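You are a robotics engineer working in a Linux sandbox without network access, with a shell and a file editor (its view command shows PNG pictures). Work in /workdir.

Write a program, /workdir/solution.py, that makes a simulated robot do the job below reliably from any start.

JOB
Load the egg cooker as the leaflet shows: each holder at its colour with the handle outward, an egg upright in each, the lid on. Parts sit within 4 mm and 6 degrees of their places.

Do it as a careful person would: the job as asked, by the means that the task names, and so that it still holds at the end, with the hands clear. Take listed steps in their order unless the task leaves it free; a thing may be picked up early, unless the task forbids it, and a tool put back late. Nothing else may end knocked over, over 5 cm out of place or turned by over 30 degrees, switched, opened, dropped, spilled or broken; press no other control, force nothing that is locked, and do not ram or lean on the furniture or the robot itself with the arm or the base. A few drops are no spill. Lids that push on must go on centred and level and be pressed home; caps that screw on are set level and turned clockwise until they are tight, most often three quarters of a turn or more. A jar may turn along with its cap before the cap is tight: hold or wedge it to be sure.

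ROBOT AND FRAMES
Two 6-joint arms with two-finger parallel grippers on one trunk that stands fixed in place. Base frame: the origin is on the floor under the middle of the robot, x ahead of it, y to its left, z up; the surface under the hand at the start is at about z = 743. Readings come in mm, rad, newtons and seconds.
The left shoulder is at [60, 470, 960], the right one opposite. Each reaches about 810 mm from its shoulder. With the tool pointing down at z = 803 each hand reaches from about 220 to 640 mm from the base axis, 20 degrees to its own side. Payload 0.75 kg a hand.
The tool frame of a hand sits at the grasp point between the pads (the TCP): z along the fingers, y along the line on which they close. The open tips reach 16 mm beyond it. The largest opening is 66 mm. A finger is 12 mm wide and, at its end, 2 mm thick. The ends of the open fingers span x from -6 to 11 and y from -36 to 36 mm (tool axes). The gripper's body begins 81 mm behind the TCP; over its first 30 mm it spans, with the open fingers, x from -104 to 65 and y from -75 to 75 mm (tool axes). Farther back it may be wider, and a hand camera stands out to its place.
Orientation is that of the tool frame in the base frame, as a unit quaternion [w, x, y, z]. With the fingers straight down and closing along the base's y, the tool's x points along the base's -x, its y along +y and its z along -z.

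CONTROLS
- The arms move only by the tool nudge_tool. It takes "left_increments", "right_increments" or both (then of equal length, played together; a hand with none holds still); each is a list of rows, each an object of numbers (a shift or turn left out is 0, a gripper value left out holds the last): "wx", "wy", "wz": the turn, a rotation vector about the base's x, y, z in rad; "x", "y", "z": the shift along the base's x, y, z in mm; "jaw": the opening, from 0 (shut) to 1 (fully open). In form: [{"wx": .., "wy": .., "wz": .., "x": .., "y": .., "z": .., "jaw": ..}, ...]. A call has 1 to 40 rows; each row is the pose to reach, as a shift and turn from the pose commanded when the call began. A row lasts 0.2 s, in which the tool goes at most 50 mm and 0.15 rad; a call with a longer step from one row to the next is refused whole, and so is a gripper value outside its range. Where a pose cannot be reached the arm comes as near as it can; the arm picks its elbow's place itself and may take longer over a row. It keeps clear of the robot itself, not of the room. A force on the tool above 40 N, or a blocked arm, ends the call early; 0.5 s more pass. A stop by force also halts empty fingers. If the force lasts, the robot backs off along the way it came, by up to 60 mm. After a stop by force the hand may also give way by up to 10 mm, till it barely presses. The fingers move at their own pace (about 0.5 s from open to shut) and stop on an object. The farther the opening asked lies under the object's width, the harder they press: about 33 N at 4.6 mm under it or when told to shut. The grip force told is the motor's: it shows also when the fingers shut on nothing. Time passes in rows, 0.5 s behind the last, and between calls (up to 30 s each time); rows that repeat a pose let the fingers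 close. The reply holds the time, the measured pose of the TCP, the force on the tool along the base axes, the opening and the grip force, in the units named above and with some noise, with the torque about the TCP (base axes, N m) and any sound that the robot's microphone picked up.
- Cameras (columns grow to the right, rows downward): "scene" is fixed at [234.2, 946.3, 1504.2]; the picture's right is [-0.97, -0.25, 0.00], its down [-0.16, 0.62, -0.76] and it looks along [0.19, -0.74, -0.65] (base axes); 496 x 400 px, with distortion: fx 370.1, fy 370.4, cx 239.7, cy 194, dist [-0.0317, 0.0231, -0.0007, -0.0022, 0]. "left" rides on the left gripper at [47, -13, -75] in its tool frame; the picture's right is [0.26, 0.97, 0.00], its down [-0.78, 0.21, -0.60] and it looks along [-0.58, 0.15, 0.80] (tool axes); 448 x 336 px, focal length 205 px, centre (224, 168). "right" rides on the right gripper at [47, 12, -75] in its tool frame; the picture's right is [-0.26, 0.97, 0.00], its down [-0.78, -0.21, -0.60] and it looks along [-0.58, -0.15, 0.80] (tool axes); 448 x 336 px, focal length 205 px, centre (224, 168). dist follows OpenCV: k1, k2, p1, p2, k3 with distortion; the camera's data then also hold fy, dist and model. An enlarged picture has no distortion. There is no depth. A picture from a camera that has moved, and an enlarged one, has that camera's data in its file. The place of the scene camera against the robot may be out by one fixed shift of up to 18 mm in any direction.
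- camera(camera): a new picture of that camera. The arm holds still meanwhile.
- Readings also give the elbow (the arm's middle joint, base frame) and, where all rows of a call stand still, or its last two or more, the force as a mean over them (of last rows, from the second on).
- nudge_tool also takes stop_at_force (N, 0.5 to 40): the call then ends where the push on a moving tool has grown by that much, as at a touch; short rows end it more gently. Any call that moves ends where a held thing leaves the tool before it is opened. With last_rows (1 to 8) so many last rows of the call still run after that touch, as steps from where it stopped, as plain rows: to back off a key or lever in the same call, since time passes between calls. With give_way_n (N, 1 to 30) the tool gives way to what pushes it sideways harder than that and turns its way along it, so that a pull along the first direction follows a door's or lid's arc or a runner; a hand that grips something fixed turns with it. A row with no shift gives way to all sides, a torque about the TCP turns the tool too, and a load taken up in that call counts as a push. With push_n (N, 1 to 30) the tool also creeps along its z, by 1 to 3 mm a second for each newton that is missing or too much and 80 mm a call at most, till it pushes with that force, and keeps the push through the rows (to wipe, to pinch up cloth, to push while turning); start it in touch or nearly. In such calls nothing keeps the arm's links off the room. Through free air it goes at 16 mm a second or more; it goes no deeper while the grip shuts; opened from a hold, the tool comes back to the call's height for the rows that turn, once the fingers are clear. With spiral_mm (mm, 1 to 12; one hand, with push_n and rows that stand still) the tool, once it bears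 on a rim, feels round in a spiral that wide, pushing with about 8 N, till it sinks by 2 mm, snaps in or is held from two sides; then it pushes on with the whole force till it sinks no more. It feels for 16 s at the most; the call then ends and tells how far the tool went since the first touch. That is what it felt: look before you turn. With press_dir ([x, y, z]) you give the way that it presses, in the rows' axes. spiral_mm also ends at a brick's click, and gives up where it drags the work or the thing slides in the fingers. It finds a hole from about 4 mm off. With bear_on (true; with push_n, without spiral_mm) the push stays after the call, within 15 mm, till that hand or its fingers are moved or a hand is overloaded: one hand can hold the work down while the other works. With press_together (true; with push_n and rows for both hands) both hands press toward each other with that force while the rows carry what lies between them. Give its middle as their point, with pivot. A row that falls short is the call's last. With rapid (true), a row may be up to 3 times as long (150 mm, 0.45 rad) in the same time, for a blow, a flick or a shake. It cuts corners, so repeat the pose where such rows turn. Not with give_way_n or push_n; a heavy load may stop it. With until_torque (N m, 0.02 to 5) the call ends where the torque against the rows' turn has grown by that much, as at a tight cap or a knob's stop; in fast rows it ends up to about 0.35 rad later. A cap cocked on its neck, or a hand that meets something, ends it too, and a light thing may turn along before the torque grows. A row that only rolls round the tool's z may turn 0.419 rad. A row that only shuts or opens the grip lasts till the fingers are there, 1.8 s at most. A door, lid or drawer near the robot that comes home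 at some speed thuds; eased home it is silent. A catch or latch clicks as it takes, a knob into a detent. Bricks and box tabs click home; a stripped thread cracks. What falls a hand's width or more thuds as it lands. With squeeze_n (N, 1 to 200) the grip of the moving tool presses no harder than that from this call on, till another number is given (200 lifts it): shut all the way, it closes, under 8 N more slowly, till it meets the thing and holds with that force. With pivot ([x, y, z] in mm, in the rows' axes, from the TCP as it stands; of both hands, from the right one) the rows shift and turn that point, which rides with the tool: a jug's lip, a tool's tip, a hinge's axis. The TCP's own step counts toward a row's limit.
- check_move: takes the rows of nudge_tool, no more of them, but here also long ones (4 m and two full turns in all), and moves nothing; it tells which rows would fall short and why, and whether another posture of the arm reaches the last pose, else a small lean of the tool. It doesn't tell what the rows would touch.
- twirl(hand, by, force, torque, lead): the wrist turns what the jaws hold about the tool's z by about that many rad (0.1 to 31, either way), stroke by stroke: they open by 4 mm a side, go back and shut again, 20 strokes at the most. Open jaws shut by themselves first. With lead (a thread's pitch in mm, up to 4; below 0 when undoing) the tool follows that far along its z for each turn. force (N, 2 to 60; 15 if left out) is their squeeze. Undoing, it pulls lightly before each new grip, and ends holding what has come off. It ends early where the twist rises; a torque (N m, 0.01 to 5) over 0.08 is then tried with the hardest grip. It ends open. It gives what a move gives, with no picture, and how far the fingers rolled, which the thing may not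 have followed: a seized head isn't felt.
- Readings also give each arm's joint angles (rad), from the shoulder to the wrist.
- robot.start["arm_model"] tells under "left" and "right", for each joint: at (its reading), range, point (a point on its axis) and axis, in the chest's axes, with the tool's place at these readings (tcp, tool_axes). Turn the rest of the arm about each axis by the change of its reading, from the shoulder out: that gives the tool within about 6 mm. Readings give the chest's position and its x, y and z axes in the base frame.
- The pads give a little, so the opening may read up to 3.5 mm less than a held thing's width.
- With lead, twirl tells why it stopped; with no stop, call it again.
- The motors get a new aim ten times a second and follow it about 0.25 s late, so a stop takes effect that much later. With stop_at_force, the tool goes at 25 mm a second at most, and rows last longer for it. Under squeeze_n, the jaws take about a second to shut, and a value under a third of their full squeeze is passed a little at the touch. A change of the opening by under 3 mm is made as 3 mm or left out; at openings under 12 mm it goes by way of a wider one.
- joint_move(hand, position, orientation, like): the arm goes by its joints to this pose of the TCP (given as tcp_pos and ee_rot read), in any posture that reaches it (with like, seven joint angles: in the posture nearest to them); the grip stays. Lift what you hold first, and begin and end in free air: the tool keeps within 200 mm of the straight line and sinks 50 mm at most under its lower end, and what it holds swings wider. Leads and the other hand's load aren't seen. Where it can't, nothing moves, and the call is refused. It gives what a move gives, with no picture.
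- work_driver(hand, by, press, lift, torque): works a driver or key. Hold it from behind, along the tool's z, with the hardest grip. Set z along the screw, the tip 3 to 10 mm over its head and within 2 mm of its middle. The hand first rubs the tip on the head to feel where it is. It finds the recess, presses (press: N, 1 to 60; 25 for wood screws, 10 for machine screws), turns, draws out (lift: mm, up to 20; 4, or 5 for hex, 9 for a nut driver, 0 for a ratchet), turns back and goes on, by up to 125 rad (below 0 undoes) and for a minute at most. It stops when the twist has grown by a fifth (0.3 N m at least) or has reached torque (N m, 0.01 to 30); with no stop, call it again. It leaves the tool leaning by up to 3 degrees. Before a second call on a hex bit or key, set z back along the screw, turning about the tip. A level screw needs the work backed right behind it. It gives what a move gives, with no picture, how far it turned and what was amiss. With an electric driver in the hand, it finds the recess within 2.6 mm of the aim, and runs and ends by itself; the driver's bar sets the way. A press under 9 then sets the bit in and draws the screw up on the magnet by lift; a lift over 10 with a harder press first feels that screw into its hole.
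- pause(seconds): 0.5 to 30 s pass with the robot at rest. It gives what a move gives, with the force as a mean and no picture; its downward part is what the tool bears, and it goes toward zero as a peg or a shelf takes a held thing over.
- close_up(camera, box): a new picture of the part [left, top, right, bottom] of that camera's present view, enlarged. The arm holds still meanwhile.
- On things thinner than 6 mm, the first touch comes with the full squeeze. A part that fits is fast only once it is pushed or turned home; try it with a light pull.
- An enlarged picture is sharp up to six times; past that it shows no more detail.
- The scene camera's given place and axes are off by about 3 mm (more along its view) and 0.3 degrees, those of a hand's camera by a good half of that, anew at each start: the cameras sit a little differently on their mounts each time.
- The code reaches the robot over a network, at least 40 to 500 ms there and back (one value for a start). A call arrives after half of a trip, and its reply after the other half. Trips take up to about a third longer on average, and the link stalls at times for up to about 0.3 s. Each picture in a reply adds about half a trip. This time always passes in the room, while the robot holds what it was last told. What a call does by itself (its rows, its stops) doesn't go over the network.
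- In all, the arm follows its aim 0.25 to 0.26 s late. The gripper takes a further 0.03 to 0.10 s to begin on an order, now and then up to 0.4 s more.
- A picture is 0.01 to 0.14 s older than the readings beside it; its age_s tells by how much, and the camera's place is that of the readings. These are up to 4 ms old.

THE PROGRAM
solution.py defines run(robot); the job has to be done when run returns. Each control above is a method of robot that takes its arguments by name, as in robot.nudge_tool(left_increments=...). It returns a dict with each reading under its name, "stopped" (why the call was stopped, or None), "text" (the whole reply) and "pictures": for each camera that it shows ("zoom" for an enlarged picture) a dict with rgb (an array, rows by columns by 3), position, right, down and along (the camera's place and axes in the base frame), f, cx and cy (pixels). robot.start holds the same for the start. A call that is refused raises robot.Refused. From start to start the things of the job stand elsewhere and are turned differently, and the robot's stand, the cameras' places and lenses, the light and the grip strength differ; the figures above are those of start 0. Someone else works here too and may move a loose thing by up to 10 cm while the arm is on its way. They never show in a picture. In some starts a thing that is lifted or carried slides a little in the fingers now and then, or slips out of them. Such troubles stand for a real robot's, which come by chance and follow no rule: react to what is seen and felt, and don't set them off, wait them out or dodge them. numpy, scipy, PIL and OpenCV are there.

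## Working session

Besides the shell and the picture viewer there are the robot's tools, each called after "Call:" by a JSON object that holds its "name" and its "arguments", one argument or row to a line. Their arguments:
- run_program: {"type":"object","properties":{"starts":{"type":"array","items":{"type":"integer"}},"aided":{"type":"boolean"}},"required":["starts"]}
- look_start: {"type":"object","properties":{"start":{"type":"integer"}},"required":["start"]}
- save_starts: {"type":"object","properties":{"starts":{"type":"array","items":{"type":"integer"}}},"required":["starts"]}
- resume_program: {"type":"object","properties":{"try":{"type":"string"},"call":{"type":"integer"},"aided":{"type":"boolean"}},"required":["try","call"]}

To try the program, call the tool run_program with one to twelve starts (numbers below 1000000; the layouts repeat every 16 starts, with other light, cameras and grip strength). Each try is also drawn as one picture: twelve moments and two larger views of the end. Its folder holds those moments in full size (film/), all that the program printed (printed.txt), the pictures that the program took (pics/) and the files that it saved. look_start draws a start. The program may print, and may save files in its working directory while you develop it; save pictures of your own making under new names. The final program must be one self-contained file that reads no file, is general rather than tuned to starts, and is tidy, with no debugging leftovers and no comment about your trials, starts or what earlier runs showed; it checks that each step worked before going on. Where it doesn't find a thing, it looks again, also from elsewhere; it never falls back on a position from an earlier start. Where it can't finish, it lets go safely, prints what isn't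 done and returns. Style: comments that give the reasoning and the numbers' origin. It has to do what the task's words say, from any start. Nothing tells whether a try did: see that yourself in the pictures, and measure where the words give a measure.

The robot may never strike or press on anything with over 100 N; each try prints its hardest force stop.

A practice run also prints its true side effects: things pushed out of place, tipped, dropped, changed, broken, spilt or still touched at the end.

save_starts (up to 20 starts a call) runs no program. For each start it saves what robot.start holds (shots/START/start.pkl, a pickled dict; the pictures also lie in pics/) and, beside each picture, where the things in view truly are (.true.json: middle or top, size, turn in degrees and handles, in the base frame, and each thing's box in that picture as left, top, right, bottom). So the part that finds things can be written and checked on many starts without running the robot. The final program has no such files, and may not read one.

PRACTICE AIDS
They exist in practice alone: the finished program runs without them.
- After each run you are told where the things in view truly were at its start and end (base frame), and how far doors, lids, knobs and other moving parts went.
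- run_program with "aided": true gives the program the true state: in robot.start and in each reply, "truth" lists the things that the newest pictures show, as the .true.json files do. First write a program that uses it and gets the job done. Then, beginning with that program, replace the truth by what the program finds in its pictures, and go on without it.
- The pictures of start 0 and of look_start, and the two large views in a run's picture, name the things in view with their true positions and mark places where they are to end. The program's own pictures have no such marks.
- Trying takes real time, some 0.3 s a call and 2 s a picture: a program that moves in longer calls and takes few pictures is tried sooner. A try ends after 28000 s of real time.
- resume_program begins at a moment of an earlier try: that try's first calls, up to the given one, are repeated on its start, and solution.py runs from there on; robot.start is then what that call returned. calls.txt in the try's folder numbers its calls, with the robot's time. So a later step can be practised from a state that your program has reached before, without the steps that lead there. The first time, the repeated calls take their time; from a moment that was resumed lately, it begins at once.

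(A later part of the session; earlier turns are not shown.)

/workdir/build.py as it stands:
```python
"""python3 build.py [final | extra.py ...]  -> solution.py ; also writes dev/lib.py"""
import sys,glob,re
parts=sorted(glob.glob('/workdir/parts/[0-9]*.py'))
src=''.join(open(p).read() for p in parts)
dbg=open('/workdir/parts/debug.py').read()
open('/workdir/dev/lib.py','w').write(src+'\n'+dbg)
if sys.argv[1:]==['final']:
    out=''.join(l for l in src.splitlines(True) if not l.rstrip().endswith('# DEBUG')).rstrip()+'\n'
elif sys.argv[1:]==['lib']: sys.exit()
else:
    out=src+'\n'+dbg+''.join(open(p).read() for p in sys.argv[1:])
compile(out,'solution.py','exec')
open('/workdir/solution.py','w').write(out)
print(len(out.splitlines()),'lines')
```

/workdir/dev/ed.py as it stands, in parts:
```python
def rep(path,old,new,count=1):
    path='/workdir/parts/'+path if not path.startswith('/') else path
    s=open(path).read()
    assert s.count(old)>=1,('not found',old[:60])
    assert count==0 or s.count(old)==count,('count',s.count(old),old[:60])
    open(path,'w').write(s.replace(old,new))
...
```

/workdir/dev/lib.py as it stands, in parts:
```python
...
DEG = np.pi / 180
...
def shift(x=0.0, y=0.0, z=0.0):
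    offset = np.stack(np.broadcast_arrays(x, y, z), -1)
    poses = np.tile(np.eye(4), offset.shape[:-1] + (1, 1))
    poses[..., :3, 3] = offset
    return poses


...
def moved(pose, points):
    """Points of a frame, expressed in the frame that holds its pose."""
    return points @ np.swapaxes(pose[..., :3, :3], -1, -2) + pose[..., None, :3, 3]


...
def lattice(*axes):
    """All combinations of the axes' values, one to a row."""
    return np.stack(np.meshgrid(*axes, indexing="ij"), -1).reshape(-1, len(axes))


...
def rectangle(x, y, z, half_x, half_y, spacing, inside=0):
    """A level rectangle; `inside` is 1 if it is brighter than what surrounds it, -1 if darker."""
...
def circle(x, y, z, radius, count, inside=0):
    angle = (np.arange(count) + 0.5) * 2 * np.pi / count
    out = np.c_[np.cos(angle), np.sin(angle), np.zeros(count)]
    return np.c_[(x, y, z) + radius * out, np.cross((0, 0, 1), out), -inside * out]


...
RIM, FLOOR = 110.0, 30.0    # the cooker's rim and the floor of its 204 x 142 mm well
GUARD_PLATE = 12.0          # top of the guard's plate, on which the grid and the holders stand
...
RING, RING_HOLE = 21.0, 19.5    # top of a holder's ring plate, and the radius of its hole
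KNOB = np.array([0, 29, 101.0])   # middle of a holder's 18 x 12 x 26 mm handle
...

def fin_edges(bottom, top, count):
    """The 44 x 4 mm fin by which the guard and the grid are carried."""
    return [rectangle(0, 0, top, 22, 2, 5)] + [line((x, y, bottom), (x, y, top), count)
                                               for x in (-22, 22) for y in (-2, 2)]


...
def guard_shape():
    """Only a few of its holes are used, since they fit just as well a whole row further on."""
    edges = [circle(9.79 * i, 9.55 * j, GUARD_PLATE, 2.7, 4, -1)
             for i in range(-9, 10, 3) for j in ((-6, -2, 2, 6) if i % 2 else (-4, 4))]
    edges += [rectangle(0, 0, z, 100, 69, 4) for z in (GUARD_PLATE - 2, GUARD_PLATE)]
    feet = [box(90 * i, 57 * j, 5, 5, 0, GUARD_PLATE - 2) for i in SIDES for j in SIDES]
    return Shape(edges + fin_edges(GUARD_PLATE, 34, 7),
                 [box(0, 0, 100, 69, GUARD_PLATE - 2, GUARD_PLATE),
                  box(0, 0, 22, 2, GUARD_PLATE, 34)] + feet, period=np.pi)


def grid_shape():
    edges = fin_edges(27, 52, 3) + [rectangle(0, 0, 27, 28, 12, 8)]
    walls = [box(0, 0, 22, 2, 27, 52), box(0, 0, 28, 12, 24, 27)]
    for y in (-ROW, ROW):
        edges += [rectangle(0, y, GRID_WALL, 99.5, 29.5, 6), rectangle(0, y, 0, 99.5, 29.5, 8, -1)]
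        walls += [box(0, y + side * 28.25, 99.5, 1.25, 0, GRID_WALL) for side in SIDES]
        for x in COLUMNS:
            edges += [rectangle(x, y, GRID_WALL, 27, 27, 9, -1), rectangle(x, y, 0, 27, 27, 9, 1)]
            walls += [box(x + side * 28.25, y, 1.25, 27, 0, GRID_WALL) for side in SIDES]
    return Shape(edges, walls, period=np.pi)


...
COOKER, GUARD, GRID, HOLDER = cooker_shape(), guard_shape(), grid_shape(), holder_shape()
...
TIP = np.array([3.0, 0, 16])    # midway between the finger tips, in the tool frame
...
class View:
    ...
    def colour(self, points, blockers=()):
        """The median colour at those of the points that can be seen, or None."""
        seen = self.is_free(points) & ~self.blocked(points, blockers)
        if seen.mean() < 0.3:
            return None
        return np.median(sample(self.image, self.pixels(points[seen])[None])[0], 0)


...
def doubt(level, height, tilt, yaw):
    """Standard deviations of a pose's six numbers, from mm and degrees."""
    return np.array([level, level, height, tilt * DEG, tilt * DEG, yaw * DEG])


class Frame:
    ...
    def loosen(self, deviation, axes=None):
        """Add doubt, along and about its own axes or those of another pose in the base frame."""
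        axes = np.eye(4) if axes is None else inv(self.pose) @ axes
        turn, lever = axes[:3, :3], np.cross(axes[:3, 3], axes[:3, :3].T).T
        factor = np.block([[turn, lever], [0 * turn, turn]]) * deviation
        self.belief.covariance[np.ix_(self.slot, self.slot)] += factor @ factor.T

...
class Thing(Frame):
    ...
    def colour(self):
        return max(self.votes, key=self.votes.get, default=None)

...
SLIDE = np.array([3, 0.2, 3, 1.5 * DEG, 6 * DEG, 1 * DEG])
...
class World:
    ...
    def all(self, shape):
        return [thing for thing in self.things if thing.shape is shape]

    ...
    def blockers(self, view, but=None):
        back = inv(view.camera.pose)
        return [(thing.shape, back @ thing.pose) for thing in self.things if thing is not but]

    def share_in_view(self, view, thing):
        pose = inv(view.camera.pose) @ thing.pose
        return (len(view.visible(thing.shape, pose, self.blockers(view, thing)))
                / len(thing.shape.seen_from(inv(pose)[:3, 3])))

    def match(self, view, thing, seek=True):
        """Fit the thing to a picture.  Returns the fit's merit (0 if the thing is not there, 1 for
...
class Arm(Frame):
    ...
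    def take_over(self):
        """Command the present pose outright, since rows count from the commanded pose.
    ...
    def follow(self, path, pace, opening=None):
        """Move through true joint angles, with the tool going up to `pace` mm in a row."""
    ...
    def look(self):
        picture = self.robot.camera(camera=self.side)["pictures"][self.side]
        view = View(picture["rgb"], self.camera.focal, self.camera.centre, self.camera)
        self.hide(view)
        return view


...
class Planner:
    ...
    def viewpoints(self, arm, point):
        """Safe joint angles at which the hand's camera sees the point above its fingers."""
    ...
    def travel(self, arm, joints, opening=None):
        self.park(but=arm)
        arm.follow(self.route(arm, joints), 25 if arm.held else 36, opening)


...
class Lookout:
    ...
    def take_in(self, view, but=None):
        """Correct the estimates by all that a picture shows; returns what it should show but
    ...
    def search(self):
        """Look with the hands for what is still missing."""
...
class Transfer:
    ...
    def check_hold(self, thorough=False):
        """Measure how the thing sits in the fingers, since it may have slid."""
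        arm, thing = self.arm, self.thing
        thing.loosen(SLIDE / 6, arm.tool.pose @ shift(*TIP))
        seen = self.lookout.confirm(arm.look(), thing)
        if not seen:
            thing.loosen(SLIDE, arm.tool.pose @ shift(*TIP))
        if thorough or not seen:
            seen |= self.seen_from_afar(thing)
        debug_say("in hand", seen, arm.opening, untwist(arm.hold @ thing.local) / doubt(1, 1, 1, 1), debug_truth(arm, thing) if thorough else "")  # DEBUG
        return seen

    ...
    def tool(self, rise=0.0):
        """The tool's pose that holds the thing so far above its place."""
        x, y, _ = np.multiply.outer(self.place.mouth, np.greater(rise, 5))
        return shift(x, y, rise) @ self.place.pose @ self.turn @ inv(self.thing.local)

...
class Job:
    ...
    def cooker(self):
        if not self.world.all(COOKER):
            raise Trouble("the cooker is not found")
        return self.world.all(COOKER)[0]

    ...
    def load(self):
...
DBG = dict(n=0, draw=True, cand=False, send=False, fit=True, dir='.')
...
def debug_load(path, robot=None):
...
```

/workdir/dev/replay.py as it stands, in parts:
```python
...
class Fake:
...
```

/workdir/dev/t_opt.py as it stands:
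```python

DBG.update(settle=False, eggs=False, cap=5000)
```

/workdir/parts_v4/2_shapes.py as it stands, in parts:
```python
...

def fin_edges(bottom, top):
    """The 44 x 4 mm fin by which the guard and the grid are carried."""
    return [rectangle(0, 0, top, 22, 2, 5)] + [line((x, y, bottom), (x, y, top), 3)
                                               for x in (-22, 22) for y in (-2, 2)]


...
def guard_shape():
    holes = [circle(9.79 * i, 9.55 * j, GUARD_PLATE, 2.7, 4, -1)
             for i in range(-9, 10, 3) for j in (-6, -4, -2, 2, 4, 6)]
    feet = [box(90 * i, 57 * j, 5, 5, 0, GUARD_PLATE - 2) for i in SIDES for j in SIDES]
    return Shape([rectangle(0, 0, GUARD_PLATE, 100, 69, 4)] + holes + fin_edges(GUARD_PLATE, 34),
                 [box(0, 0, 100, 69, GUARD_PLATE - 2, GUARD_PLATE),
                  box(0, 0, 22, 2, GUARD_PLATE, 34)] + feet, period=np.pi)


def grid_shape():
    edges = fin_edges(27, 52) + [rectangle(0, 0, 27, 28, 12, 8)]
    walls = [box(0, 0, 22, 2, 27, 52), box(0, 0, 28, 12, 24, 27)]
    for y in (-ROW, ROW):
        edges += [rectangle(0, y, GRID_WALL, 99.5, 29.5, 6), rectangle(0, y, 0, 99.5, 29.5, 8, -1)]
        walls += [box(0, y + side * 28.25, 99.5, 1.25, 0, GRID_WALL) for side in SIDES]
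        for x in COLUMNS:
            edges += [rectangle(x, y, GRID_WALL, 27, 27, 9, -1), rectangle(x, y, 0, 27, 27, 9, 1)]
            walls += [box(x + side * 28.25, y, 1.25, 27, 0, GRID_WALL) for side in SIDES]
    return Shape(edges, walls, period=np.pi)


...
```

View /tmp/m.png

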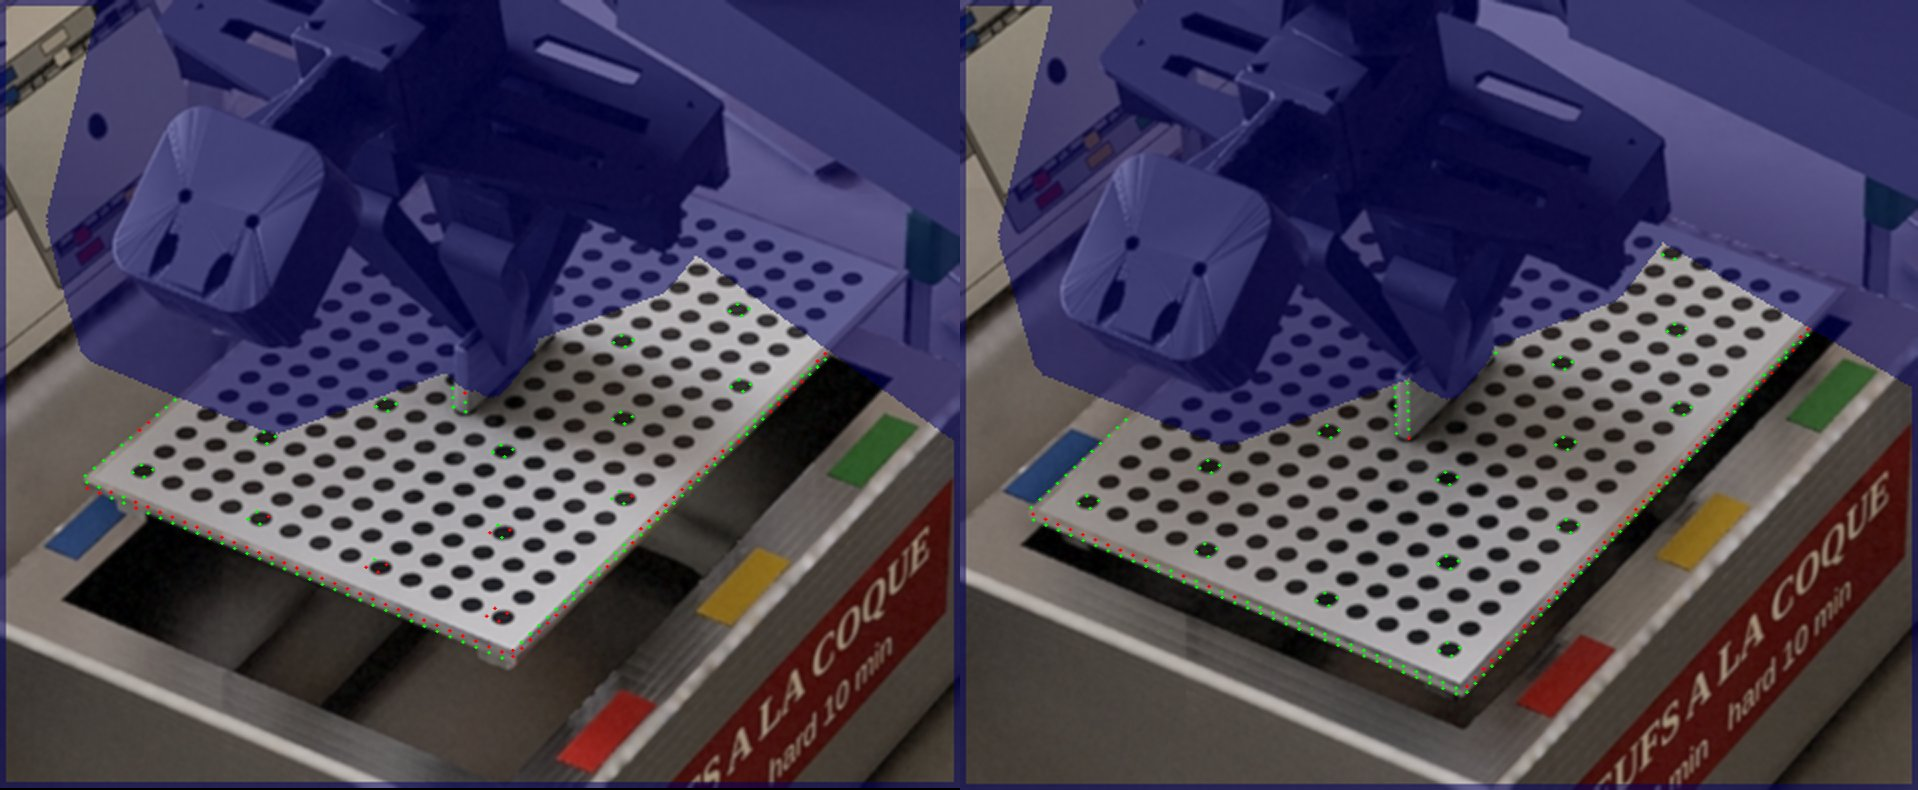

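View /tmp/fit012.jpg

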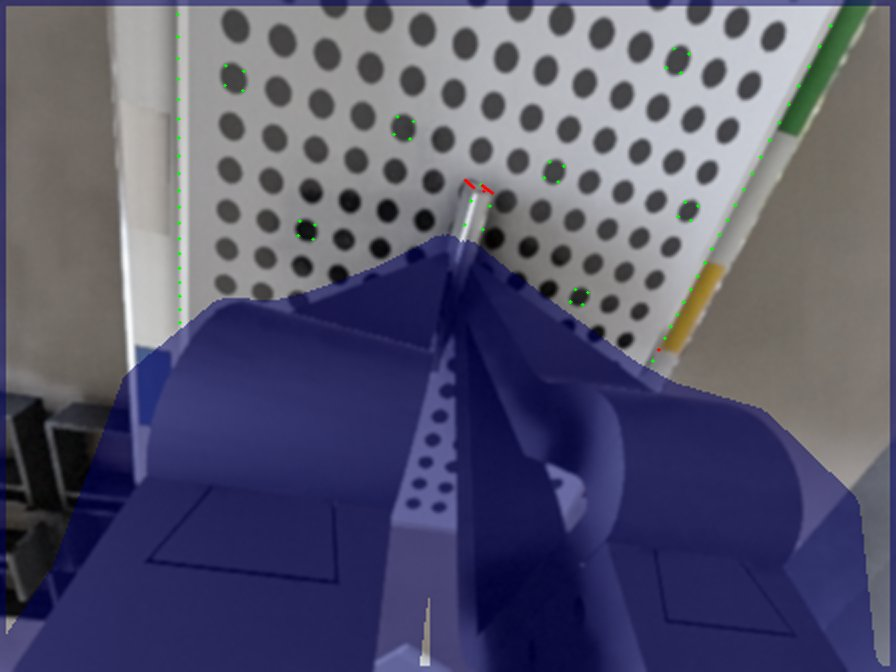

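```bash
cd /workdir; cat dev/ed.py; cp -r parts parts_v5; python3 - <<'E'
import sys; sys.path.insert(0,'dev')
from ed import *
rep('2_shapes','''def fin_edges(bottom, top, count):''','''def fin_edges(bottom, top):''')
rep('2_shapes','(x, y, top), count)','(x, y, top), 3)')
rep('2_shapes','''    edges += [rectangle(0, 0, z, 100, 69, 4) for z in (GUARD_PLATE - 2, GUARD_PLATE)]
''','''    edges += [rectangle(0, 0, GUARD_PLATE - 1, 100.5, 69.5, 3)]    # its outline as seen aslant
''')
rep('2_shapes','fin_edges(GUARD_PLATE, 34, 7)','fin_edges(GUARD_PLATE, 34)')
rep('2_shapes','fin_edges(27, 52, 3)','fin_edges(27, 52)')
E
export OMP_NUM_THREADS=1; python3 build.py lib; cd dev;python3 off19.py 2>&1 | cut -c1-200 | tail -n 18; grep -n "vote\|found.*holder\|TROUBLE" ../runs/034_start15/log.txt | head -20; ls ../shots
```

```text
def rep(path,old,new,count=1):
    path='/workdir/parts/'+path if not path.startswith('/') else path
    s=open(path).read()
    assert s.count(old)>=1,('not found',old[:60])
    assert count==0 or s.count(old)==count,('count',s.count(old),old[:60])
    open(path,'w').write(s.replace(old,new))
def between(path,start,end,new):
    """replace from `start` up to (not including) `end`"""
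    path='/workdir/parts/'+path if not path.startswith('/') else path
    s=open(path).read();assert s.count(start)==1,(s.count(start),start)
    i=s.index(start);j=s.index(end,i+1) if end else len(s)
    open(path,'w').write(s[:i]+new+s[j:])
   fit#6 left element guard: q=0.87 hits=77 step=[-0.1  0.  -0. ] [ 0.1 -0.1 -0. ] s=0
   fit#7 left holder grid: q=0.44 hits=55 step=[ 0.6  1.5 -1.1] [0.1 0.  0.1] s=3
98 [-0.33, 0.98, 0.47, -0.13, 1.71, -1.79] tool moved [-0. -0.  0.] [598.7 250.9 900.1]
alias [(0.9, 80), (0.84, 75), (0.84, 70)]
   fit#8 scene cooker: q=0.90 hits=188 step=[-0.2 -0.2  0.8] [0.  0.2 0.1] s=3
   fit#9 scene element guard: q=0.64 hits=139 step=[-4.2  0.1  2.2] [ 0.  -0.4 -0.3] s=40
   fit#10 scene element guard: q=0.60 hits=130 step=[-7.7 -1.5 -0.7] [ 1.1 -0.1 -1.5] s=6
True [599.7 243.6 899.8]
alias [(0.46, 88), (0.6, 129), (0.32, 72)]
   fit#11 left holder grid: q=0.80 hits=80 step=[-6.3 -5.4 -3.2] [ 0.  -0.2 -0.5] s=18
   fit#12 left element guard: q=0.83 hits=74 step=[-0.   0.  -0.1] [0.  0.1 0.1] s=0
True [597.9 253.2 882.4]
alias [(0.91, 81), (0.83, 74), (0.83, 69)]
   fit#13 scene cooker: q=0.94 hits=206 step=[-0.4 -0.3  0.8] [0.1 0.1 0.1] s=2
   fit#14 scene element guard: q=0.52 hits=123 step=[ 0.7 -0.5 -1.2] [ 0.2  0.  -0.1] s=9
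   fit#15 scene element guard: q=0.76 hits=182 step=[ 2.2 -1.2 -1.7] [-0.7 -0.   0.8] s=2
True [599.  255.4 880.5]
alias [(0.55, 122), (0.77, 183), (0.58, 148)]
6:[18] found holder grid [657.1 370.9 772.4] 0
18:[18] found red holder [ 607.4 -271.   803.1] 0
20:[18] found black holder [ 486.2 -152.2  803. ] 0
22:[18] found green holder [ 635.  -154.4  803. ] 0
26:[176] found blue holder [ 350.7 -169.   801.8] 0
30:[250] found white holder [678.3 -42.2 801.9] 0
56:[511] found yellow holder [308.  -33.9 802.1] 0
206:[869] TROUBLE the holder for the white mark is not found
265:[1016] TROUBLE the holder for the white mark is not found
269:[1067] TROUBLE the holder for the white mark is not found
273:[1118] TROUBLE the holder for the white mark is not found
277:[1168] TROUBLE the holder for the white mark is not found
281:[1219] TROUBLE the holder for the white mark is not found
285:[1269] TROUBLE the holder for the white mark is not found
289:[1320] TROUBLE the holder for the white mark is not found
0
1
10
1007
103
11
12
13
14
15
16
17
18
19
2
20
21
22
23
24
25
26
27
28
29
3
30
31
34
37
38
39
4
5
500007
55
6
7
71
8
87
9Traceback (most recent call last):
  File "<stdin>", line 3, in <module>
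  File "/workdir/dev/ed.py", line 3, in rep
    s=open(path).read()
      ~~~~^^^^^^
FileNotFoundError: [Errno 2] No such file or directory: '/workdir/parts/2_shapes'
```

```bash
cd /workdir; sed -i "s#path='/workdir/parts/'+path if#path='/workdir/parts/'+path.removesuffix('.py')+'.py' if#" dev/ed.py; python3 - <<'E'
import sys; sys.path.insert(0,'dev')
from ed import *
rep('2_shapes','''def fin_edges(bottom, top, count):''','''def fin_edges(bottom, top):''')
rep('2_shapes','(x, y, top), count)','(x, y, top), 3)')
rep('2_shapes','''    edges += [rectangle(0, 0, z, 100, 69, 4) for z in (GUARD_PLATE - 2, GUARD_PLATE)]
''','''    edges += [rectangle(0, 0, GUARD_PLATE - 1, 100.5, 69.5, 3)]    # its outline as seen aslant
''')
rep('2_shapes','fin_edges(GUARD_PLATE, 34, 7)','fin_edges(GUARD_PLATE, 34)')
rep('2_shapes','fin_edges(27, 52, 3)','fin_edges(27, 52)')
E
export OMP_NUM_THREADS=1; python3 build.py lib; cd dev;python3 off19.py 2>&1 | cut -c1-200 | tail -n 15
cat > col1.py <<'E'
from replay import *
import lib
DBG.update(draw=False,screen=True,fit=False); lib.debug_say=lambda *a:None
rows=[]
for run in sys.argv[1:]:
    s=run.split('start')[1]
    robot=Fake(run);job=debug_load(run+'/job00.pkl')
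    for o in [job.lookout.scene]+job.arms+[a.camera for a in job.arms]: o.robot=robot
    w=job.world
    T=json.load(open(f"/workdir/shots/{s}/pics/000_scene.true.json"))['things']
    fs=[f for f in robot.files if 'zoom' not in f][:45]
    for f in fs:
        arm,v=look(job,f)
        for h in w.all(HOLDER):
            if h.colour not in('white','black'): continue
            t=[x['name'] for x in T if 'holder' in x['name'] and norm(np.array(x['centre'])-h.middle)<25]
            if w.share_in_view(v,h)<0.2: continue
            m,pose,_=w.match(v,h)
            if not m: continue
            b=w.blockers(v,h)
            c,me=(v.colour(moved(pose,p),b) for p in (KNOB + lattice((-3, 3), (-2, 2), (-6, 0, 6)),circle(0, 0, RING, 23, 12)[:, :3]))
            if c is None or me is None: continue
            rows.append((s,(t or [h.colour])[0].split()[0],c.max(),me.max(),np.median(v.image[v.free>0].max(1)),pose[2,3]))
    for n in ('black','white'):
        r=np.array([x[2:] for x in rows if x[0]==s and x[1]==n])
        if len(r): print(s,n,len(r),'abs',np.percentile(r[:,0],[0,50,100]).round(),'vs metal',np.percentile(100*(r[:,0]+5)/(r[:,1]+5),[0,50,100]).round(),'vs pic',np.percentile(100*r[:,0]/r[:,2],[0,50,100]).round(),flush=True)
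E
ls -d ../runs/03[2-4]*; (python3 col1.py ../runs/034_start15 ../runs/034_start7 ../runs/033_start{16,17,18,19} > /tmp/a.txt 2>&1 &) ; python3 col1.py ../runs/032_start* 2>&1 | tail -n 30; cat /tmp/a.txt
```

```text
alias [(0.92, 90), (0.93, 89), (0.92, 83)]
   fit#8 scene cooker: q=0.90 hits=187 step=[-0.2 -0.2  0.8] [0.  0.2 0.1] s=3
   fit#9 scene element guard: q=0.68 hits=106 step=[-3.  -1.1  2.2] [-0.1 -0.6 -0.1] s=28
   fit#10 scene element guard: q=0.82 hits=126 step=[-8.9 -2.7 -1.6] [ 0.5  0.4 -1. ] s=4
True [600.6 242.7 899.3]
alias [(0.52, 71), (0.8, 123), (0.42, 66)]
   fit#11 left holder grid: q=0.84 hits=82 step=[-6.3 -5.3 -3.8] [ 0.1 -0.  -0.5] s=14
   fit#12 left element guard: q=0.91 hits=87 step=[ 0.   0.  -0.1] [0.  0.  0.1] s=0
True [598.6 252.6 882.2]
alias [(0.92, 90), (0.92, 88), (0.92, 83)]
   fit#13 scene cooker: q=0.94 hits=206 step=[-0.5 -0.3  0.9] [0.1 0.1 0.1] s=3
   fit#14 scene element guard: q=0.59 hits=94 step=[-0.2  0.6 -0.2] [-0.1  0.1  0.2] s=5
   fit#15 scene element guard: q=0.95 hits=173 step=[ 4.4  0.5 -0.1] [-0.4 -0.3  0.5] s=1
True [598.5 256.7 881.7]
alias [(0.74, 127), (0.96, 174), (0.78, 152)]
../runs/032_start5
../runs/033_start11
../runs/033_start15
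../runs/033_start17
../runs/033_start18
../runs/033_start20
../runs/033_start22
../runs/033_start24
../runs/033_start28
../runs/033_start29
../runs/033_start3
../runs/034_start15
../runs/034_start23
../runs/034_start500007
../runs/034_start7
Traceback (most recent call last):
  File "/workdir/dev/col1.py", line 7, in <module>
    robot=Fake(run);job=debug_load(run+'/job00.pkl')
                        ~~~~~~~~~~^^^^^^^^^^^^^^^^^^
  File "/workdir/dev/lib.py", line 2272, in debug_load
    root, memo = pickle.load(open(path, 'rb')) if isinstance(path, str) else pickle.loads(path)
                             ~~~~^^^^^^^^^^^^
FileNotFoundError: [Errno 2] No such file or directory: '../runs/032_start5/job00.pkl'
Traceback (most recent call last):
  File "/workdir/dev/col1.py", line 18, in <module>
    m,pose,_=w.match(v,h)
             ~~~~~~~^^^^^
  File "/workdir/dev/lib.py", line 762, in match
    debug_fit(view, thing, pose, blockers, quality, hits, step, surprise)  # DEBUG
    ~~~~~~~~~^^^^^^^^^^^^^^^^^^^^^^^^^^^^^^^^^^^^^^^^^^^^^^^^^^^^^^^^^^^^
  File "/workdir/dev/lib.py", line 2203, in debug_fit
    f = sys._getframe(3)
ValueError: call stack is not deep enough
```

```bash
cd /workdir; sed -n 20,75p runs/034_start500007/log.txt | cut -c1-190; ls runs/034_start500007 | grep -v "fit\|job"; cat runs/034_start500007/pics/098_left.json; echo; cat runs/034_start500007/pics/105_left.json
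```

```text
[15] found egg [ 630.9 -174.4  785.9] 0
   fit#11 scene egg: q=0.89 hits=39 step=[-0.5  1.5  0.3] [-0.  -0.   2.3] s=0
[15] found egg [ 565.  -171.   785.9] 0
   fit#12 scene egg: q=0.74 hits=32 step=[ 0.3 -1.  -1. ] [-0.   0.  -1.3] s=0
[15] found egg [ 697.  -178.2  785.9] 0
   fit#13 scene holder: q=0.96 hits=149 step=[ 0.1 -0.2  0.1] [ 0.1 -0.   0.1] s=0
[15] found blue holder [395.6 -36.2 808.1] 0
   fit#14 scene holder: q=0.91 hits=135 step=[-0.   1.1  0.8] [-0.1  0.  -0. ] s=0
[15] found yellow holder [454.9  47.8 808. ] 0
   fit#15 scene holder: q=0.85 hits=120 step=[ 0. -0.  0.] [ 0.  -0.  -0.1] s=0
[15] found black holder [543.  -21.4 808. ] 0
   fit#16 scene holder: q=0.87 hits=116 step=[-1.6 -1.8 -1.7] [-0.  0.  0.] s=0
[15] found red holder [653.8 -89.7 807.9] 0
   fit#17 scene holder: q=0.79 hits=68 step=[ 3.   0.5 -2.4] [ 0.1 -0.  -0.4] s=1
[15] found white holder [745.3 100.6 807.8] 0
[170] cooker [601.6 251.4 749.2] -93.33987022200625 [ 9. 10.  5. 10. 10.  9.] [3 4 5 0 1 2]
[170] search [550.   40.  769.4] ['holder']
   fit#18 left holder: q=0.90 hits=97 step=[-0.   0.2  0.7] [-0.  0.  0.] s=0
[179] found green holder [573.9  73.1 806.5] 0
saved 0 t = 179.2
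[179] plan element guard take [ 0. inf] leave [0.4 inf] -> left 0.5 goal lean/roll [12.  0.] w 4.0 tips [ 0.  0. 20.] 1
   fit#19 left element guard: q=0.96 hits=203 step=[ 0.6 -2.2  1.7] [-0.   0.1  0. ] s=8
   fit#20 left element guard: q=0.95 hits=155 step=[0.4 0.4 0.4] [0.1 0.1 0. ] s=2
   fit#21 left element guard: q=0.92 hits=142 step=[ 0.4  0.8 -0.4] [0.1 0.1 0. ] s=6
[190] bend 186 at grasp [-0.6 -0.6  0.  -0.1 -0.1 -0.3]
[193] closed 3.5 [-0.  -1.5  0.   0.1  0.1 -0.2] 
   fit#22 left element guard: q=0.90 hits=99 step=[-0.6 -0.1  0.4] [-0.2  0.2  0.2] s=0
[196] in hand True 3.5 [-0.5 -0.   0.3 -0.1  0.1 -0.1] 
[196] put costs 0.41738759105506407
   fit#23 left element guard: q=0.94 hits=103 step=[-0.  0.  0.] [ 0.1 -0.1 -0. ] s=0
   fit#24 scene element guard: q=0.60 hits=117 step=[ 2.5 -0.7  0. ] [-0.1 -0.2 -0.5] s=15
   fit#25 scene element guard: q=0.76 hits=138 step=[-5.8  0.5  1.3] [ 0.1 -0.2 -0.6] s=4
[200] in hand True 3.5 [-6.1  0.1  1.5  0.1 -0.1 -0.7] est [598.5 245.6 901.9] tilt 0.8 truth [([598.0, 245.0, 899.0], 1, 86.0)]
[200] put costs 0.35585491009533593
   fit#26 left element guard: q=0.93 hits=106 step=[-5.  -0.1 -1.9] [-0.1  0.4  0.4] s=21
   fit#27 left element guard: q=0.94 hits=107 step=[-5.  -0.1 -1.9] [-0.   0.4  0.5] s=3
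   fit#28 scene element guard: q=0.76 hits=133 step=[0.9 1.4 1.8] [-0.4  0.1  0.1] s=5
   fit#29 scene element guard: q=0.75 hits=130 step=[0.3 1.  1.4] [-0.7  0.1  0.2] s=2
[205] in hand True 3.5 [-10.5   0.    0.4  -0.2   0.2  -0. ] est [599.3 244.1 879.4] tilt 0.6 truth [([598.0, 255.0, 878.0], 0, 87.0)]
[211] hover [ 0.2 -0.1 78.1 -0.2 -0.  -0.3]
[212] down 60.0 [ 4.  -0.4 62.4  0.3 -0.1 -0.1] [2.1, -2.5, 1.9]
   fit#30 left element guard: q=0.94 hits=112 step=[ 2.4 -0.  -1.1] [ 0.1 -5.4 -0.1] s=29
   fit#31 left element guard: q=0.94 hits=111 step=[ 2.4 -0.  -0.9] [ 0.2 -5.9 -0.1] s=1
[212] in hand True 3.5 [-8.1 -0.  -0.6 -0.1 -5.7 -0.1] 
[214] down 80.0 [ 4.1 -2.2 73.4 -0.5  0.1 -0.5] [2.6, -2.3, -6.0]
   fit#32 left element guard: q=0.93 hits=110 step=[ 1.  -0.3 -0.6] [-0.3 -2.4  0.4] s=9
   fit#33 scene element guard: q=0.67 hits=102 step=[0.6 0.1 0.1] [ 0.  -0.1  0.1] s=1
   fit#34 scene element guard: q=0.70 hits=106 step=[1.7 0.5 1.2] [-0.7  0.   0.5] s=1
[214] in hand True 3.5 [-6.9 -0.2 -1.  -0.4 -8.1  0.2] est [599.3 248.8 869.8] tilt 2.6 truth [([598.0, 261.0, 870.0], 3, 87.0)]
[234] hover [ 3.  -0.7 78.2  0.1  0.  -0.4]
[236] down 60.0 [ 4.6 -1.1 61.9  0.2  0.  -0.1] [1.6, -2.0, 2.9]
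   fit#35 left element guard: q=0.93 hits=115 step=[ 2.4  0.  -1.1] [ 0.1 -5.8 -0.1] s=33
   fit#36 left element guard: q=0.93 hits=115 step=[ 2.4  0.1 -0.9] [ 0.2 -6.2 -0.1] s=1
[236] in hand True 3.5 [ -4.4  -0.2  -1.6  -0.1 -14.3   0.2] 
[238] down 80.0 [ 3.3 -1.5 74.6 -0.3  0.3 -0.3] [2.0, -2.1, -6.1]
   fit#37 left element guard: q=0.92 hits=114 step=[ 0.8 -0.1 -0.4] [-0.2 -1.9  0.2] s=4
calls.txt
film
film.png
log.txt
pics
printed.txt
solution.py
{"position": [608.0, 219.5, 994.4], "right": [-0.9891, -0.1273, 0.0737], "down": [-0.0727, 0.8585, 0.5076], "along": [-0.1279, 0.4967, -0.8584], "f": 205.1, "cx": 224.0, "cy": 168.0, "age_s": 0.023}
{"position": [608.0, 224.3, 973.5], "right": [-0.99, -0.1231, 0.0692], "down": [-0.073, 0.8659, 0.4948], "along": [-0.1209, 0.4848, -0.8663], "f": 205.1, "cx": 224.0, "cy": 168.0, "age_s": 0.048}
```

```bash
cd /workdir; grep -h "scene element guard\|scene holder grid" runs/033_start*/log.txt runs/034_start{7,15,23}/log.txt | awk '{print}' | python3 -c "
import sys,re,numpy as np
r=[]
for l in sys.stdin:
    m=re.search(r'step=\[(.*?)\] \[(.*?)\] s=(\d+)',l); r.append(list(map(float,(m[1]+' '+m[2]+' '+m[3]).split())))
r=np.array(r);print(len(r),np.percentile(np.hypot(r[:,0],r[:,1]),[50,75,90,97,100]))"
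cd dev; cat > play1.py <<'E'
from replay import *
import lib
DBG.update(draw=False,screen=True,fit=False); lib.debug_say=lambda *a:None; lib.debug_fit=lambda *a:None
for run in sys.argv[1:]:
    robot=Fake(run);job=debug_load(run+'/job00.pkl')
    for o in [job.lookout.scene]+job.arms+[a.camera for a in job.arms]: o.robot=robot
    w=job.world;E0=w.belief.errors.copy();C0=w.belief.covariance.copy();print(run)
    prev={}
    for f in [f for f in robot.files if 'zoom' not in f][:14]:
        w.belief.errors=E0.copy();w.belief.covariance=C0*1e-3
        arm,v=look(job,f)
        w.belief.covariance[arm.slot,arm.slot]+=(0.5*DEG)**2
        job.lookout.take_in(v)
        print(os.path.basename(f),(100*arm.reading).round(),'dq',(w.belief.errors-E0)[arm.slot]*1000,'sd',np.sqrt(w.belief.covariance[arm.slot,arm.slot])*1000)
E
python3 play1.py ../runs/034_start500007 ../runs/034_start7
```

```text
143 [ 1.96468827  2.98660687  3.95600809  4.96106123 26.36854186]
../runs/034_start500007
036_right.png [ 77.  88.  61.  60.  82. 151.] dq [ 1.8 -0.5  1.7 -0.4  1.2 -0.5] sd [1.5 3.1 5.9 3.8 3.7 4.1]
042_right.png [ 102.   63.   66.  -32.  111. -174.] dq [-0.8 -1.3 -1.5 -0.8 -0.4  1.8] sd [2.  3.2 6.3 3.4 4.3 3.1]
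046_right.png [118.  36. 145. -73.  41. 231.] dq [-0.3 -3.4  1.7  0.3  2.3  3. ] sd [1.8 2.7 4.1 5.5 3.7 5.5]
049_right.png [ 72.  47. 112.  54.  92. -14.] dq [-0.  -1.6  3.9 -0.3 -2.1 -0.8] sd [1.7 2.6 4.7 3.3 3.7 3.9]
053_right.png [ 102.   29.  156.  -79.   39. -115.] dq [-2.4 -1.6 -1.  -0.9 -2.6  1.1] sd [1.8 2.2 3.2 5.4 3.9 5.5]
059_left.png [-21.  64.  81. -34. 158. -98.] dq [ 0.7 -1.1  4.   2.2 -3.8 -0.4] sd [1.6 3.1 5.8 2.2 3.8 2.7]
064_left.png [-57.   3. 224. 198.  33. 199.] dq [-0.6  1.8 -0.3 -0.2  1.9 -0.2] sd [2.7 2.5 2.4 6.1 4.  6. ]
068_left.png [ 40.   0. 170. -66. 147. 190.] dq [-1.7  1.3 -1.2  1.2 -1.1  1.6] sd [2.4 3.3 4.4 2.3 3.1 4. ]
072_left.png [-120.   59.   85.  106.  201.  116.] dq [-1.7  1.7 -3.2 -2.7  3.5 -0.9] sd [1.5 3.2 5.6 1.9 2.6 3.6]
079_left.png [  -4.   13.  220. -167.   65. -204.] dq [-0.6  0.5  0.2  2.1  0.1  1.1] sd [2.4 2.8 2.7 5.  3.2 5.3]
083_left.png [ -54.   78.   62.  -33.  155. -151.] dq [ 0.4  2.1 -3.1  0.1  0.4  0. ] sd [1.5 3.3 6.3 2.2 3.9 2.7]
086_left.png [  19.   14.  196.  -16.  103. -184.] dq [-3.6 -0.5  3.6  3.1 -3.8 -3.4] sd [3.5 3.9 4.9 4.4 5.1 5.5]
088_left.png [  19.   29.  204.  -21.   80. -176.] dq [-3.4  0.3  4.5  3.4 -5.4 -3.2] sd [2.5 2.7 3.9 4.9 5.  5.7]
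090_left.png [  19.   35.  205.  -24.   74. -174.] dq [-4.9 -0.   5.3  3.7 -6.3 -4.3] sd [2.1 2.2 3.4 4.8 4.7 5.5]
../runs/034_start7
040_right.png [ 67.  90.  79.  82.  74. 120.] dq [-1.8 -0.  -0.7  0.4  3.1 -0.4] sd [1.5 2.8 5.1 4.  3.6 4.5]
044_right.png [  39.   59.   92.   66.  115. -228.] dq [ 0.6  0.4 -2.8 -0.9  0.6  6.7] sd [1.7 3.1 5.6 2.8 3.8 3.3]
047_right.png [ 138.   44.  134. -108.  113.  -48.] dq [-0.4  1.2 -3.1  3.6  1.9 -1.2] sd [1.9 2.6 4.5 2.9 3.6 4. ]
050_right.png [ 54.  26. 144.  69.  92. -41.] dq [ 1.5 -2.   3.4 -4.6 -3.   0.7] sd [1.8 2.5 4.  3.3 3.5 4.1]
052_right.png [109.  19. 156. -36.  62. 114.] dq [ 0.3 -1.   3.   3.  -2.1 -4.7] sd [2.  2.3 4.  4.6 3.9 4.7]
059_left.png [ -33.   80.   57.  -43.  159. -140.] dq [-0.3  1.3 -1.2 -1.2 -0.5  3. ] sd [1.7 3.5 6.6 2.4 4.  3.1]
065_left.png [-80.  21. 200. 160.  50. 222.] dq [-1.5  0.6  0.2 -0.5  4.   0.1] sd [2.3 2.4 2.7 5.6 3.5 5.7]
070_left.png [ -30.   21.  210. -173.   57.   71.] dq [ 3.7 -1.3  2.5  2.1  4.3  1.7] sd [2.5 2.4 2.7 5.5 3.6 5.8]
074_left.png [ -16.   -8.  228. -154.   54. -228.] dq [-1.2 -1.7 -0.3  3.9  0.1  4. ] sd [2.8 3.  2.8 5.4 3.6 5.7]
080_left.png [-34.  60.  64. -11. 168. 225.] dq [ 3.6  0.4  0.  -5.1 -0.2 -3.6] sd [1.9 3.5 6.4 2.5 4.  2.4]
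086_right.png [ 57.  65.  82.  27. 145. 129.] dq [-0.7 -0.4  1.7 -1.3  0.  -0.3] sd [1.7 3.3 5.8 2.5 4.  2.6]
093_left.png [-38.   9. 206.  42.  93. 196.] dq [-6.6  2.1 -2.9 -4.   3.  -2.4] sd [3.3 3.6 4.7 4.5 5.  5.8]
095_left.png [-38.  25. 214.  53.  70. 181.] dq [-9.2  1.3 -4.7 -6.2  6.7 -1.2] sd [2.4 2.5 3.4 4.7 4.6 5.6]
097_left.png [-36.  33. 214.  58.  63. 178.] dq [-10.3   0.1  -3.5  -6.5   6.2  -1.3] sd [2.  2.1 3.  4.8 4.3 5.6]
```

```bash
cd /workdir; sed -n 95,108p runs/034_start500007/calls.txt | cut -c1-260; head -c 600 dev/drift.py
```

```text
95 212.6 s camera
96 214.5 s nudge_tool
97 214.7 s camera
98 215.2 s close_up
99 215.6 s close_up
100 215.9 s close_up
101 216.3 s close_up
102 216.8 s camera
103 217.9 s nudge_tool
104 219.0 s nudge_tool
105 220.1 s nudge_tool
106 221.5 s nudge_tool
107 222.7 s nudge_tool
108 223.8 s nudge_tool
import sys,glob
sys.path.insert(0,'/workdir/dev')
from lib import *
for s in sys.argv[1:]:
    print('==',s)
    fs=sorted(glob.glob(f'/workdir/runs/{s}/job*.pkl'))
    for f in fs[:40:2]:
        job=debug_load(f)
        out=[]
        for a in job.arms:
            c=a.forward(a.command,True)[0]; e=a.forward(a.at_ease(),True)[0]
            out.append(f"{a.side} {'P' if norm(a.joints-a.parked)<0.3 else ' '} {c[:3,3]-e[:3,3]} {untwist(c@inv(e))[3:]/DEG}")
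        print(f[-6:-4],*[o.ljust(52) for o in out])
```

```bash
cd /workdir; cat dev/mkresume.py; cat > /tmp/body.py <<'E'
    w = job.world; arm = job.arms[0]
    for a in job.arms: a.take_over()
    DBG.update(draw=False, fit=False)
    post = job.planner.viewpoints(arm, job.cooker.pose[:3, 3] + (0, 0, RIM))[0]
    job.planner.travel(arm, post, 66)
    job.lookout.take_in(arm.look())
    E0 = w.belief.errors.copy(); C0 = w.belief.covariance.copy()
    def measure(j):
        w.belief.errors = E0.copy(); w.belief.covariance = C0 * 1e-3
        w.belief.covariance[arm.slot[j], arm.slot[j]] += (0.7 * DEG) ** 2
        job.lookout.take_in(arm.look())
        d = (w.belief.errors - E0)[arm.slot[j]] * 1000
        w.belief.errors = E0.copy()
        return d
    for j in range(6):
        out = []
        for size, pace in ((0.12, 30), (0.04, 6), (0.012, 3)) if j in (0, 3) else ((0.06, 15),):
            row = []
            for sign in (1, -1, 1, -1):
                arm.follow([post + sign * size * np.eye(6)[j]], pace); arm.follow([post], pace)
                row.append(measure(j))
            out.append(np.array(row))
        print(j, *out)
E
python3 dev/mkresume.py runs/034_start500007 0 /tmp/body.py
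```

```text
"""mkresume.py run_folder n [body.py] -> solution.py that resumes from jobNN.pkl"""
import os,sys,re,subprocess,zlib,base64
d,n=sys.argv[1],int(sys.argv[2])
t=float(re.findall(rf'saved {n} t = ([\d.]+)',open(d+('/log.txt' if os.path.exists(d+'/log.txt') else '/printed.txt')).read())[-1])
lines=open(d+'/calls.txt').read().split('\n')
for l in lines:
    m=re.findall(r'([\d.]+) s',l)
    if m and abs(float(m[0])-t)<2.5: print(l[:110])
blob=base64.b64encode(zlib.compress(open(f'{d}/job{n:02d}.pkl','rb').read())).decode()
body=open(sys.argv[3]).read() if len(sys.argv)>3 else 'def body(job):\n    job.load()\n'
open('/tmp/res.py','w').write(f'''
import zlib,base64
{body}
def run(robot):
    job=debug_load(zlib.decompress(base64.b64decode("{blob}")),robot)
    try: body(job)
    except (Trouble,RuntimeError) as e: print("Not done:",e)
    job.finish()
''')
subprocess.run(['python3','/workdir/build.py','/workdir/dev/t_opt.py','/tmp/res.py'])
64 179.2 s nudge_tool
65 179.4 s cameraTraceback (most recent call last):
  File "/workdir/build.py", line 12, in <module>
    compile(out,'solution.py','exec')
    ~~~~~~~^^^^^^^^^^^^^^^^^^^^^^^^^^
  File "solution.py", line 2302
    w = job.world; arm = job.arms[0]
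IndentationError: unexpected indent
```

```bash
cd /workdir; sed -i '1i def body(job):' /tmp/body.py; python3 dev/mkresume.py runs/034_start500007 0 /tmp/body.py
```

```text
2331 lines
64 179.2 s nudge_tool
65 179.4 s camera
```

Call:
{"name": "resume_program", "arguments": {
  "try": "034_start500007",
  "call": 65
}}

```text
start 500007: the program ran to its end; ended at 311 s after 126 calls; force stops 0; side effects: none; picture: runs/035_start500007/film.png
truly, at the start (base frame, mm): element guard middle [433.0, 506.0, 767.0], turned 128.0 degrees; holder grid middle [815.0, 517.0, 776.0], turned -91.0 degrees; red egg holder middle [664.0, -88.0, 807.0], turned 68.0 degrees; brown egg middle [575.0, -168.0, 784.0], turned -93.0 degrees; yellow egg holder middle [465.0, 49.0, 807.0], turned 20.0 degrees; brown egg middle [527.0, -335.0, 778.0], turned 171.0 degrees; green egg holder middle [572.0, 75.0, 807.0], turned 85.0 degrees; brown egg middle [640.0, -172.0, 784.0], turned -93.0 degrees; blue egg holder middle [406.0, -34.0, 807.0], turned 173.0 degrees; brown egg middle [597.0, -324.0, 778.0], turned -124.0 degrees; white egg holder middle [754.0, 103.0, 807.0], turned -74.0 degrees; brown egg middle [706.0, -175.0, 784.0], turned -93.0 degrees; black egg holder middle [553.0, -20.0, 807.0], turned -117.0 degrees; brown egg middle [785.0, -164.0, 778.0], turned 15.0 degrees; cooker lid middle [577.0, 767.0, 766.0], turned 51.0 degrees
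truly, at the end (base frame, mm): element guard middle [433.0, 506.0, 767.0], turned 128.0 degrees; holder grid middle [815.0, 517.0, 776.0], turned -91.0 degrees; red egg holder middle [664.0, -88.0, 807.0], turned 68.0 degrees; brown egg middle [575.0, -168.0, 784.0], turned -93.0 degrees; yellow egg holder middle [465.0, 49.0, 807.0], turned 20.0 degrees; brown egg middle [527.0, -335.0, 778.0], turned 171.0 degrees; green egg holder middle [572.0, 75.0, 807.0], turned 85.0 degrees; brown egg middle [640.0, -172.0, 784.0], turned -93.0 degrees; blue egg holder middle [406.0, -34.0, 807.0], turned 173.0 degrees; brown egg middle [597.0, -324.0, 778.0], turned -124.0 degrees; white egg holder middle [754.0, 103.0, 807.0], turned -74.0 degrees; brown egg middle [706.0, -175.0, 784.0], turned -93.0 degrees; black egg holder middle [553.0, -20.0, 807.0], turned -117.0 degrees; brown egg middle [785.0, -164.0, 778.0], turned 15.0 degrees; cooker lid middle [577.0, 767.0, 766.0], turned 51.0 degrees
0 [-1.  -0.6 -2.5 -0.7] [-0.3 -1.2 -1.4 -2.5] [-0.5 -3.2 -1.1 -1.3]
1 [0.1 2.6 0.2 1.2]
2 [-1.4  2.3 -0.7  3.1]
3 [-4.1  0.2 -3.3  4. ] [-0.1  3.1 -4.7 -1.3] [-1.7  0.4 -2.3 -2.8]
4 [-1.3  1.4 -2.8  4. ]
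5 [-3.7 -4.1  3.4 -4.1]
Not in place: the element guard, the holder grid, the holder for the black mark, the holder for the white mark, the holder for the blue mark, the holder for the green mark, the holder for the yellow mark, the holder for the red mark, the egg for the black mark, the egg for the white mark, the egg for the blue mark, the egg for the green mark, the egg for the yellow mark, the egg for the red mark, the lid
```

```bash
cd /workdir/runs/034_start500007/pics; for k in 097 098 103 104 105; do for f in ${k}_left.json; do [ -f $f ] && echo $f $(cut -c1-45 $f); done; done; ls | grep -c png; ls | sed -n '190,215p' | grep png | tr '\n' ' '; sed -n 72,90p ../calls.txt | tr '\n' ';'
```

```text
098_left.json {"position": [608.0, 219.5, 994.4], "right":
103_left.json {"position": [608.0, 219.5, 994.4], "right":
105_left.json {"position": [608.0, 224.3, 973.5], "right":
91
72 190.1 s nudge_tool;73 191.1 s nudge_tool;74 192.6 s nudge_tool;75 196.2 s nudge_tool;76 196.4 s camera;77 200.5 s nudge_tool;78 200.7 s camera;79 201.3 s close_up;80 201.7 s close_up;81 202.0 s close_up;82 202.4 s close_up;83 203.0 s camera;84 205.1 s nudge_tool;85 205.3 s camera;86 205.9 s close_up;87 206.3 s close_up;88 206.6 s close_up;89 207.0 s close_up;90 207.6 s camera;
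```

```bash
cd /workdir; python3 - <<'E'
import sys; sys.path.insert(0,'dev')
from ed import *
rep('8_transfer','''        thing.loosen(SLIDE / 6, arm.tool.pose @ shift(*TIP))
''','''        thing.loosen(SLIDE / 6, arm.tool.pose @ shift(*TIP))
        if thorough:    # no weight takes up the play about the shoulder's upright axis
            arm.tool.loosen(doubt(0, 0, 0, 0.4), arm.stand.pose)
''')
E
export OMP_NUM_THREADS=1; python3 build.py lib; cd dev; sed -i 's/lib.debug_say=lambda \*a:None/lib.debug_say=lib.debug_fit=lambda *a:None/' col1.py;  (python3 col1.py ../runs/034_start{15,7,23,500007} ../runs/033_start{17,18,3} > /tmp/a.txt 2>&1 &) ; python3 col1.py ../runs/033_start{11,20,22,24,28,29} 2>&1 | tail -n 30; sleep 20; cat /tmp/a.txt
```

```text
11 black 4 abs [14. 22. 34.] vs metal [11. 15. 20.] vs pic [13. 18. 30.]
11 white 1 abs [106. 106. 106.] vs metal [97. 97. 97.] vs pic [104. 104. 104.]
20 black 5 abs [28. 38. 45.] vs metal [17. 21. 29.] vs pic [26. 30. 39.]
20 white 4 abs [131. 154. 160.] vs metal [64. 74. 76.] vs pic [128. 132. 134.]
22 black 7 abs [11. 20. 62.] vs metal [ 8. 15. 34.] vs pic [ 9. 16. 37.]
22 white 3 abs [106. 153. 171.] vs metal [70. 76. 89.] vs pic [ 98. 156. 184.]
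24 black 6 abs [27. 34. 49.] vs metal [20. 24. 29.] vs pic [25. 31. 39.]
24 white 6 abs [101. 138. 156.] vs metal [63. 72. 97.] vs pic [105. 140. 157.]
28 black 3 abs [24. 26. 29.] vs metal [14. 19. 20.] vs pic [17. 19. 26.]
28 white 6 abs [122. 168. 196.] vs metal [ 70. 104. 135.] vs pic [102. 147. 157.]
29 black 5 abs [ 6. 21. 30.] vs metal [ 6. 18. 21.] vs pic [ 7. 23. 25.]
29 white 2 abs [135. 150. 165.] vs metal [ 96. 100. 104.] vs pic [150. 189. 228.]
15 black 11 abs [ 4.  6. 32.] vs metal [ 5.  8. 46.] vs pic [ 5.  7. 34.]
15 white 12 abs [ 52.  98. 141.] vs metal [ 47.  67. 139.] vs pic [ 74. 112. 167.]
7 black 3 abs [ 4. 19. 30.] vs metal [ 5. 13. 19.] vs pic [ 5. 18. 25.]
7 white 3 abs [123. 146. 159.] vs metal [ 99. 100. 105.] vs pic [144. 157. 167.]
23 black 1 abs [21. 21. 21.] vs metal [14. 14. 14.] vs pic [16. 16. 16.]
23 white 7 abs [101. 125. 155.] vs metal [60. 66. 86.] vs pic [ 87. 107. 150.]
500007 black 4 abs [ 9. 18. 21.] vs metal [ 7. 13. 15.] vs pic [ 9. 18. 23.]
500007 white 3 abs [142. 143. 150.] vs metal [115. 120. 165.] vs pic [167. 169. 170.]
17 black 9 abs [15. 26. 57.] vs metal [ 9. 17. 29.] vs pic [12. 23. 52.]
17 white 3 abs [154. 158. 176.] vs metal [80. 81. 93.] vs pic [143. 146. 154.]
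18 black 3 abs [17. 17. 20.] vs metal [ 9. 14. 19.] vs pic [14. 16. 16.]
18 white 5 abs [ 98. 109. 148.] vs metal [ 47.  55. 109.] vs pic [ 85. 114. 145.]
3 black 9 abs [11. 29. 43.] vs metal [ 9. 16. 24.] vs pic [ 8. 24. 35.]
3 white 8 abs [125. 156. 188.] vs metal [ 82.  94. 107.] vs pic [ 99. 141. 170.]
```

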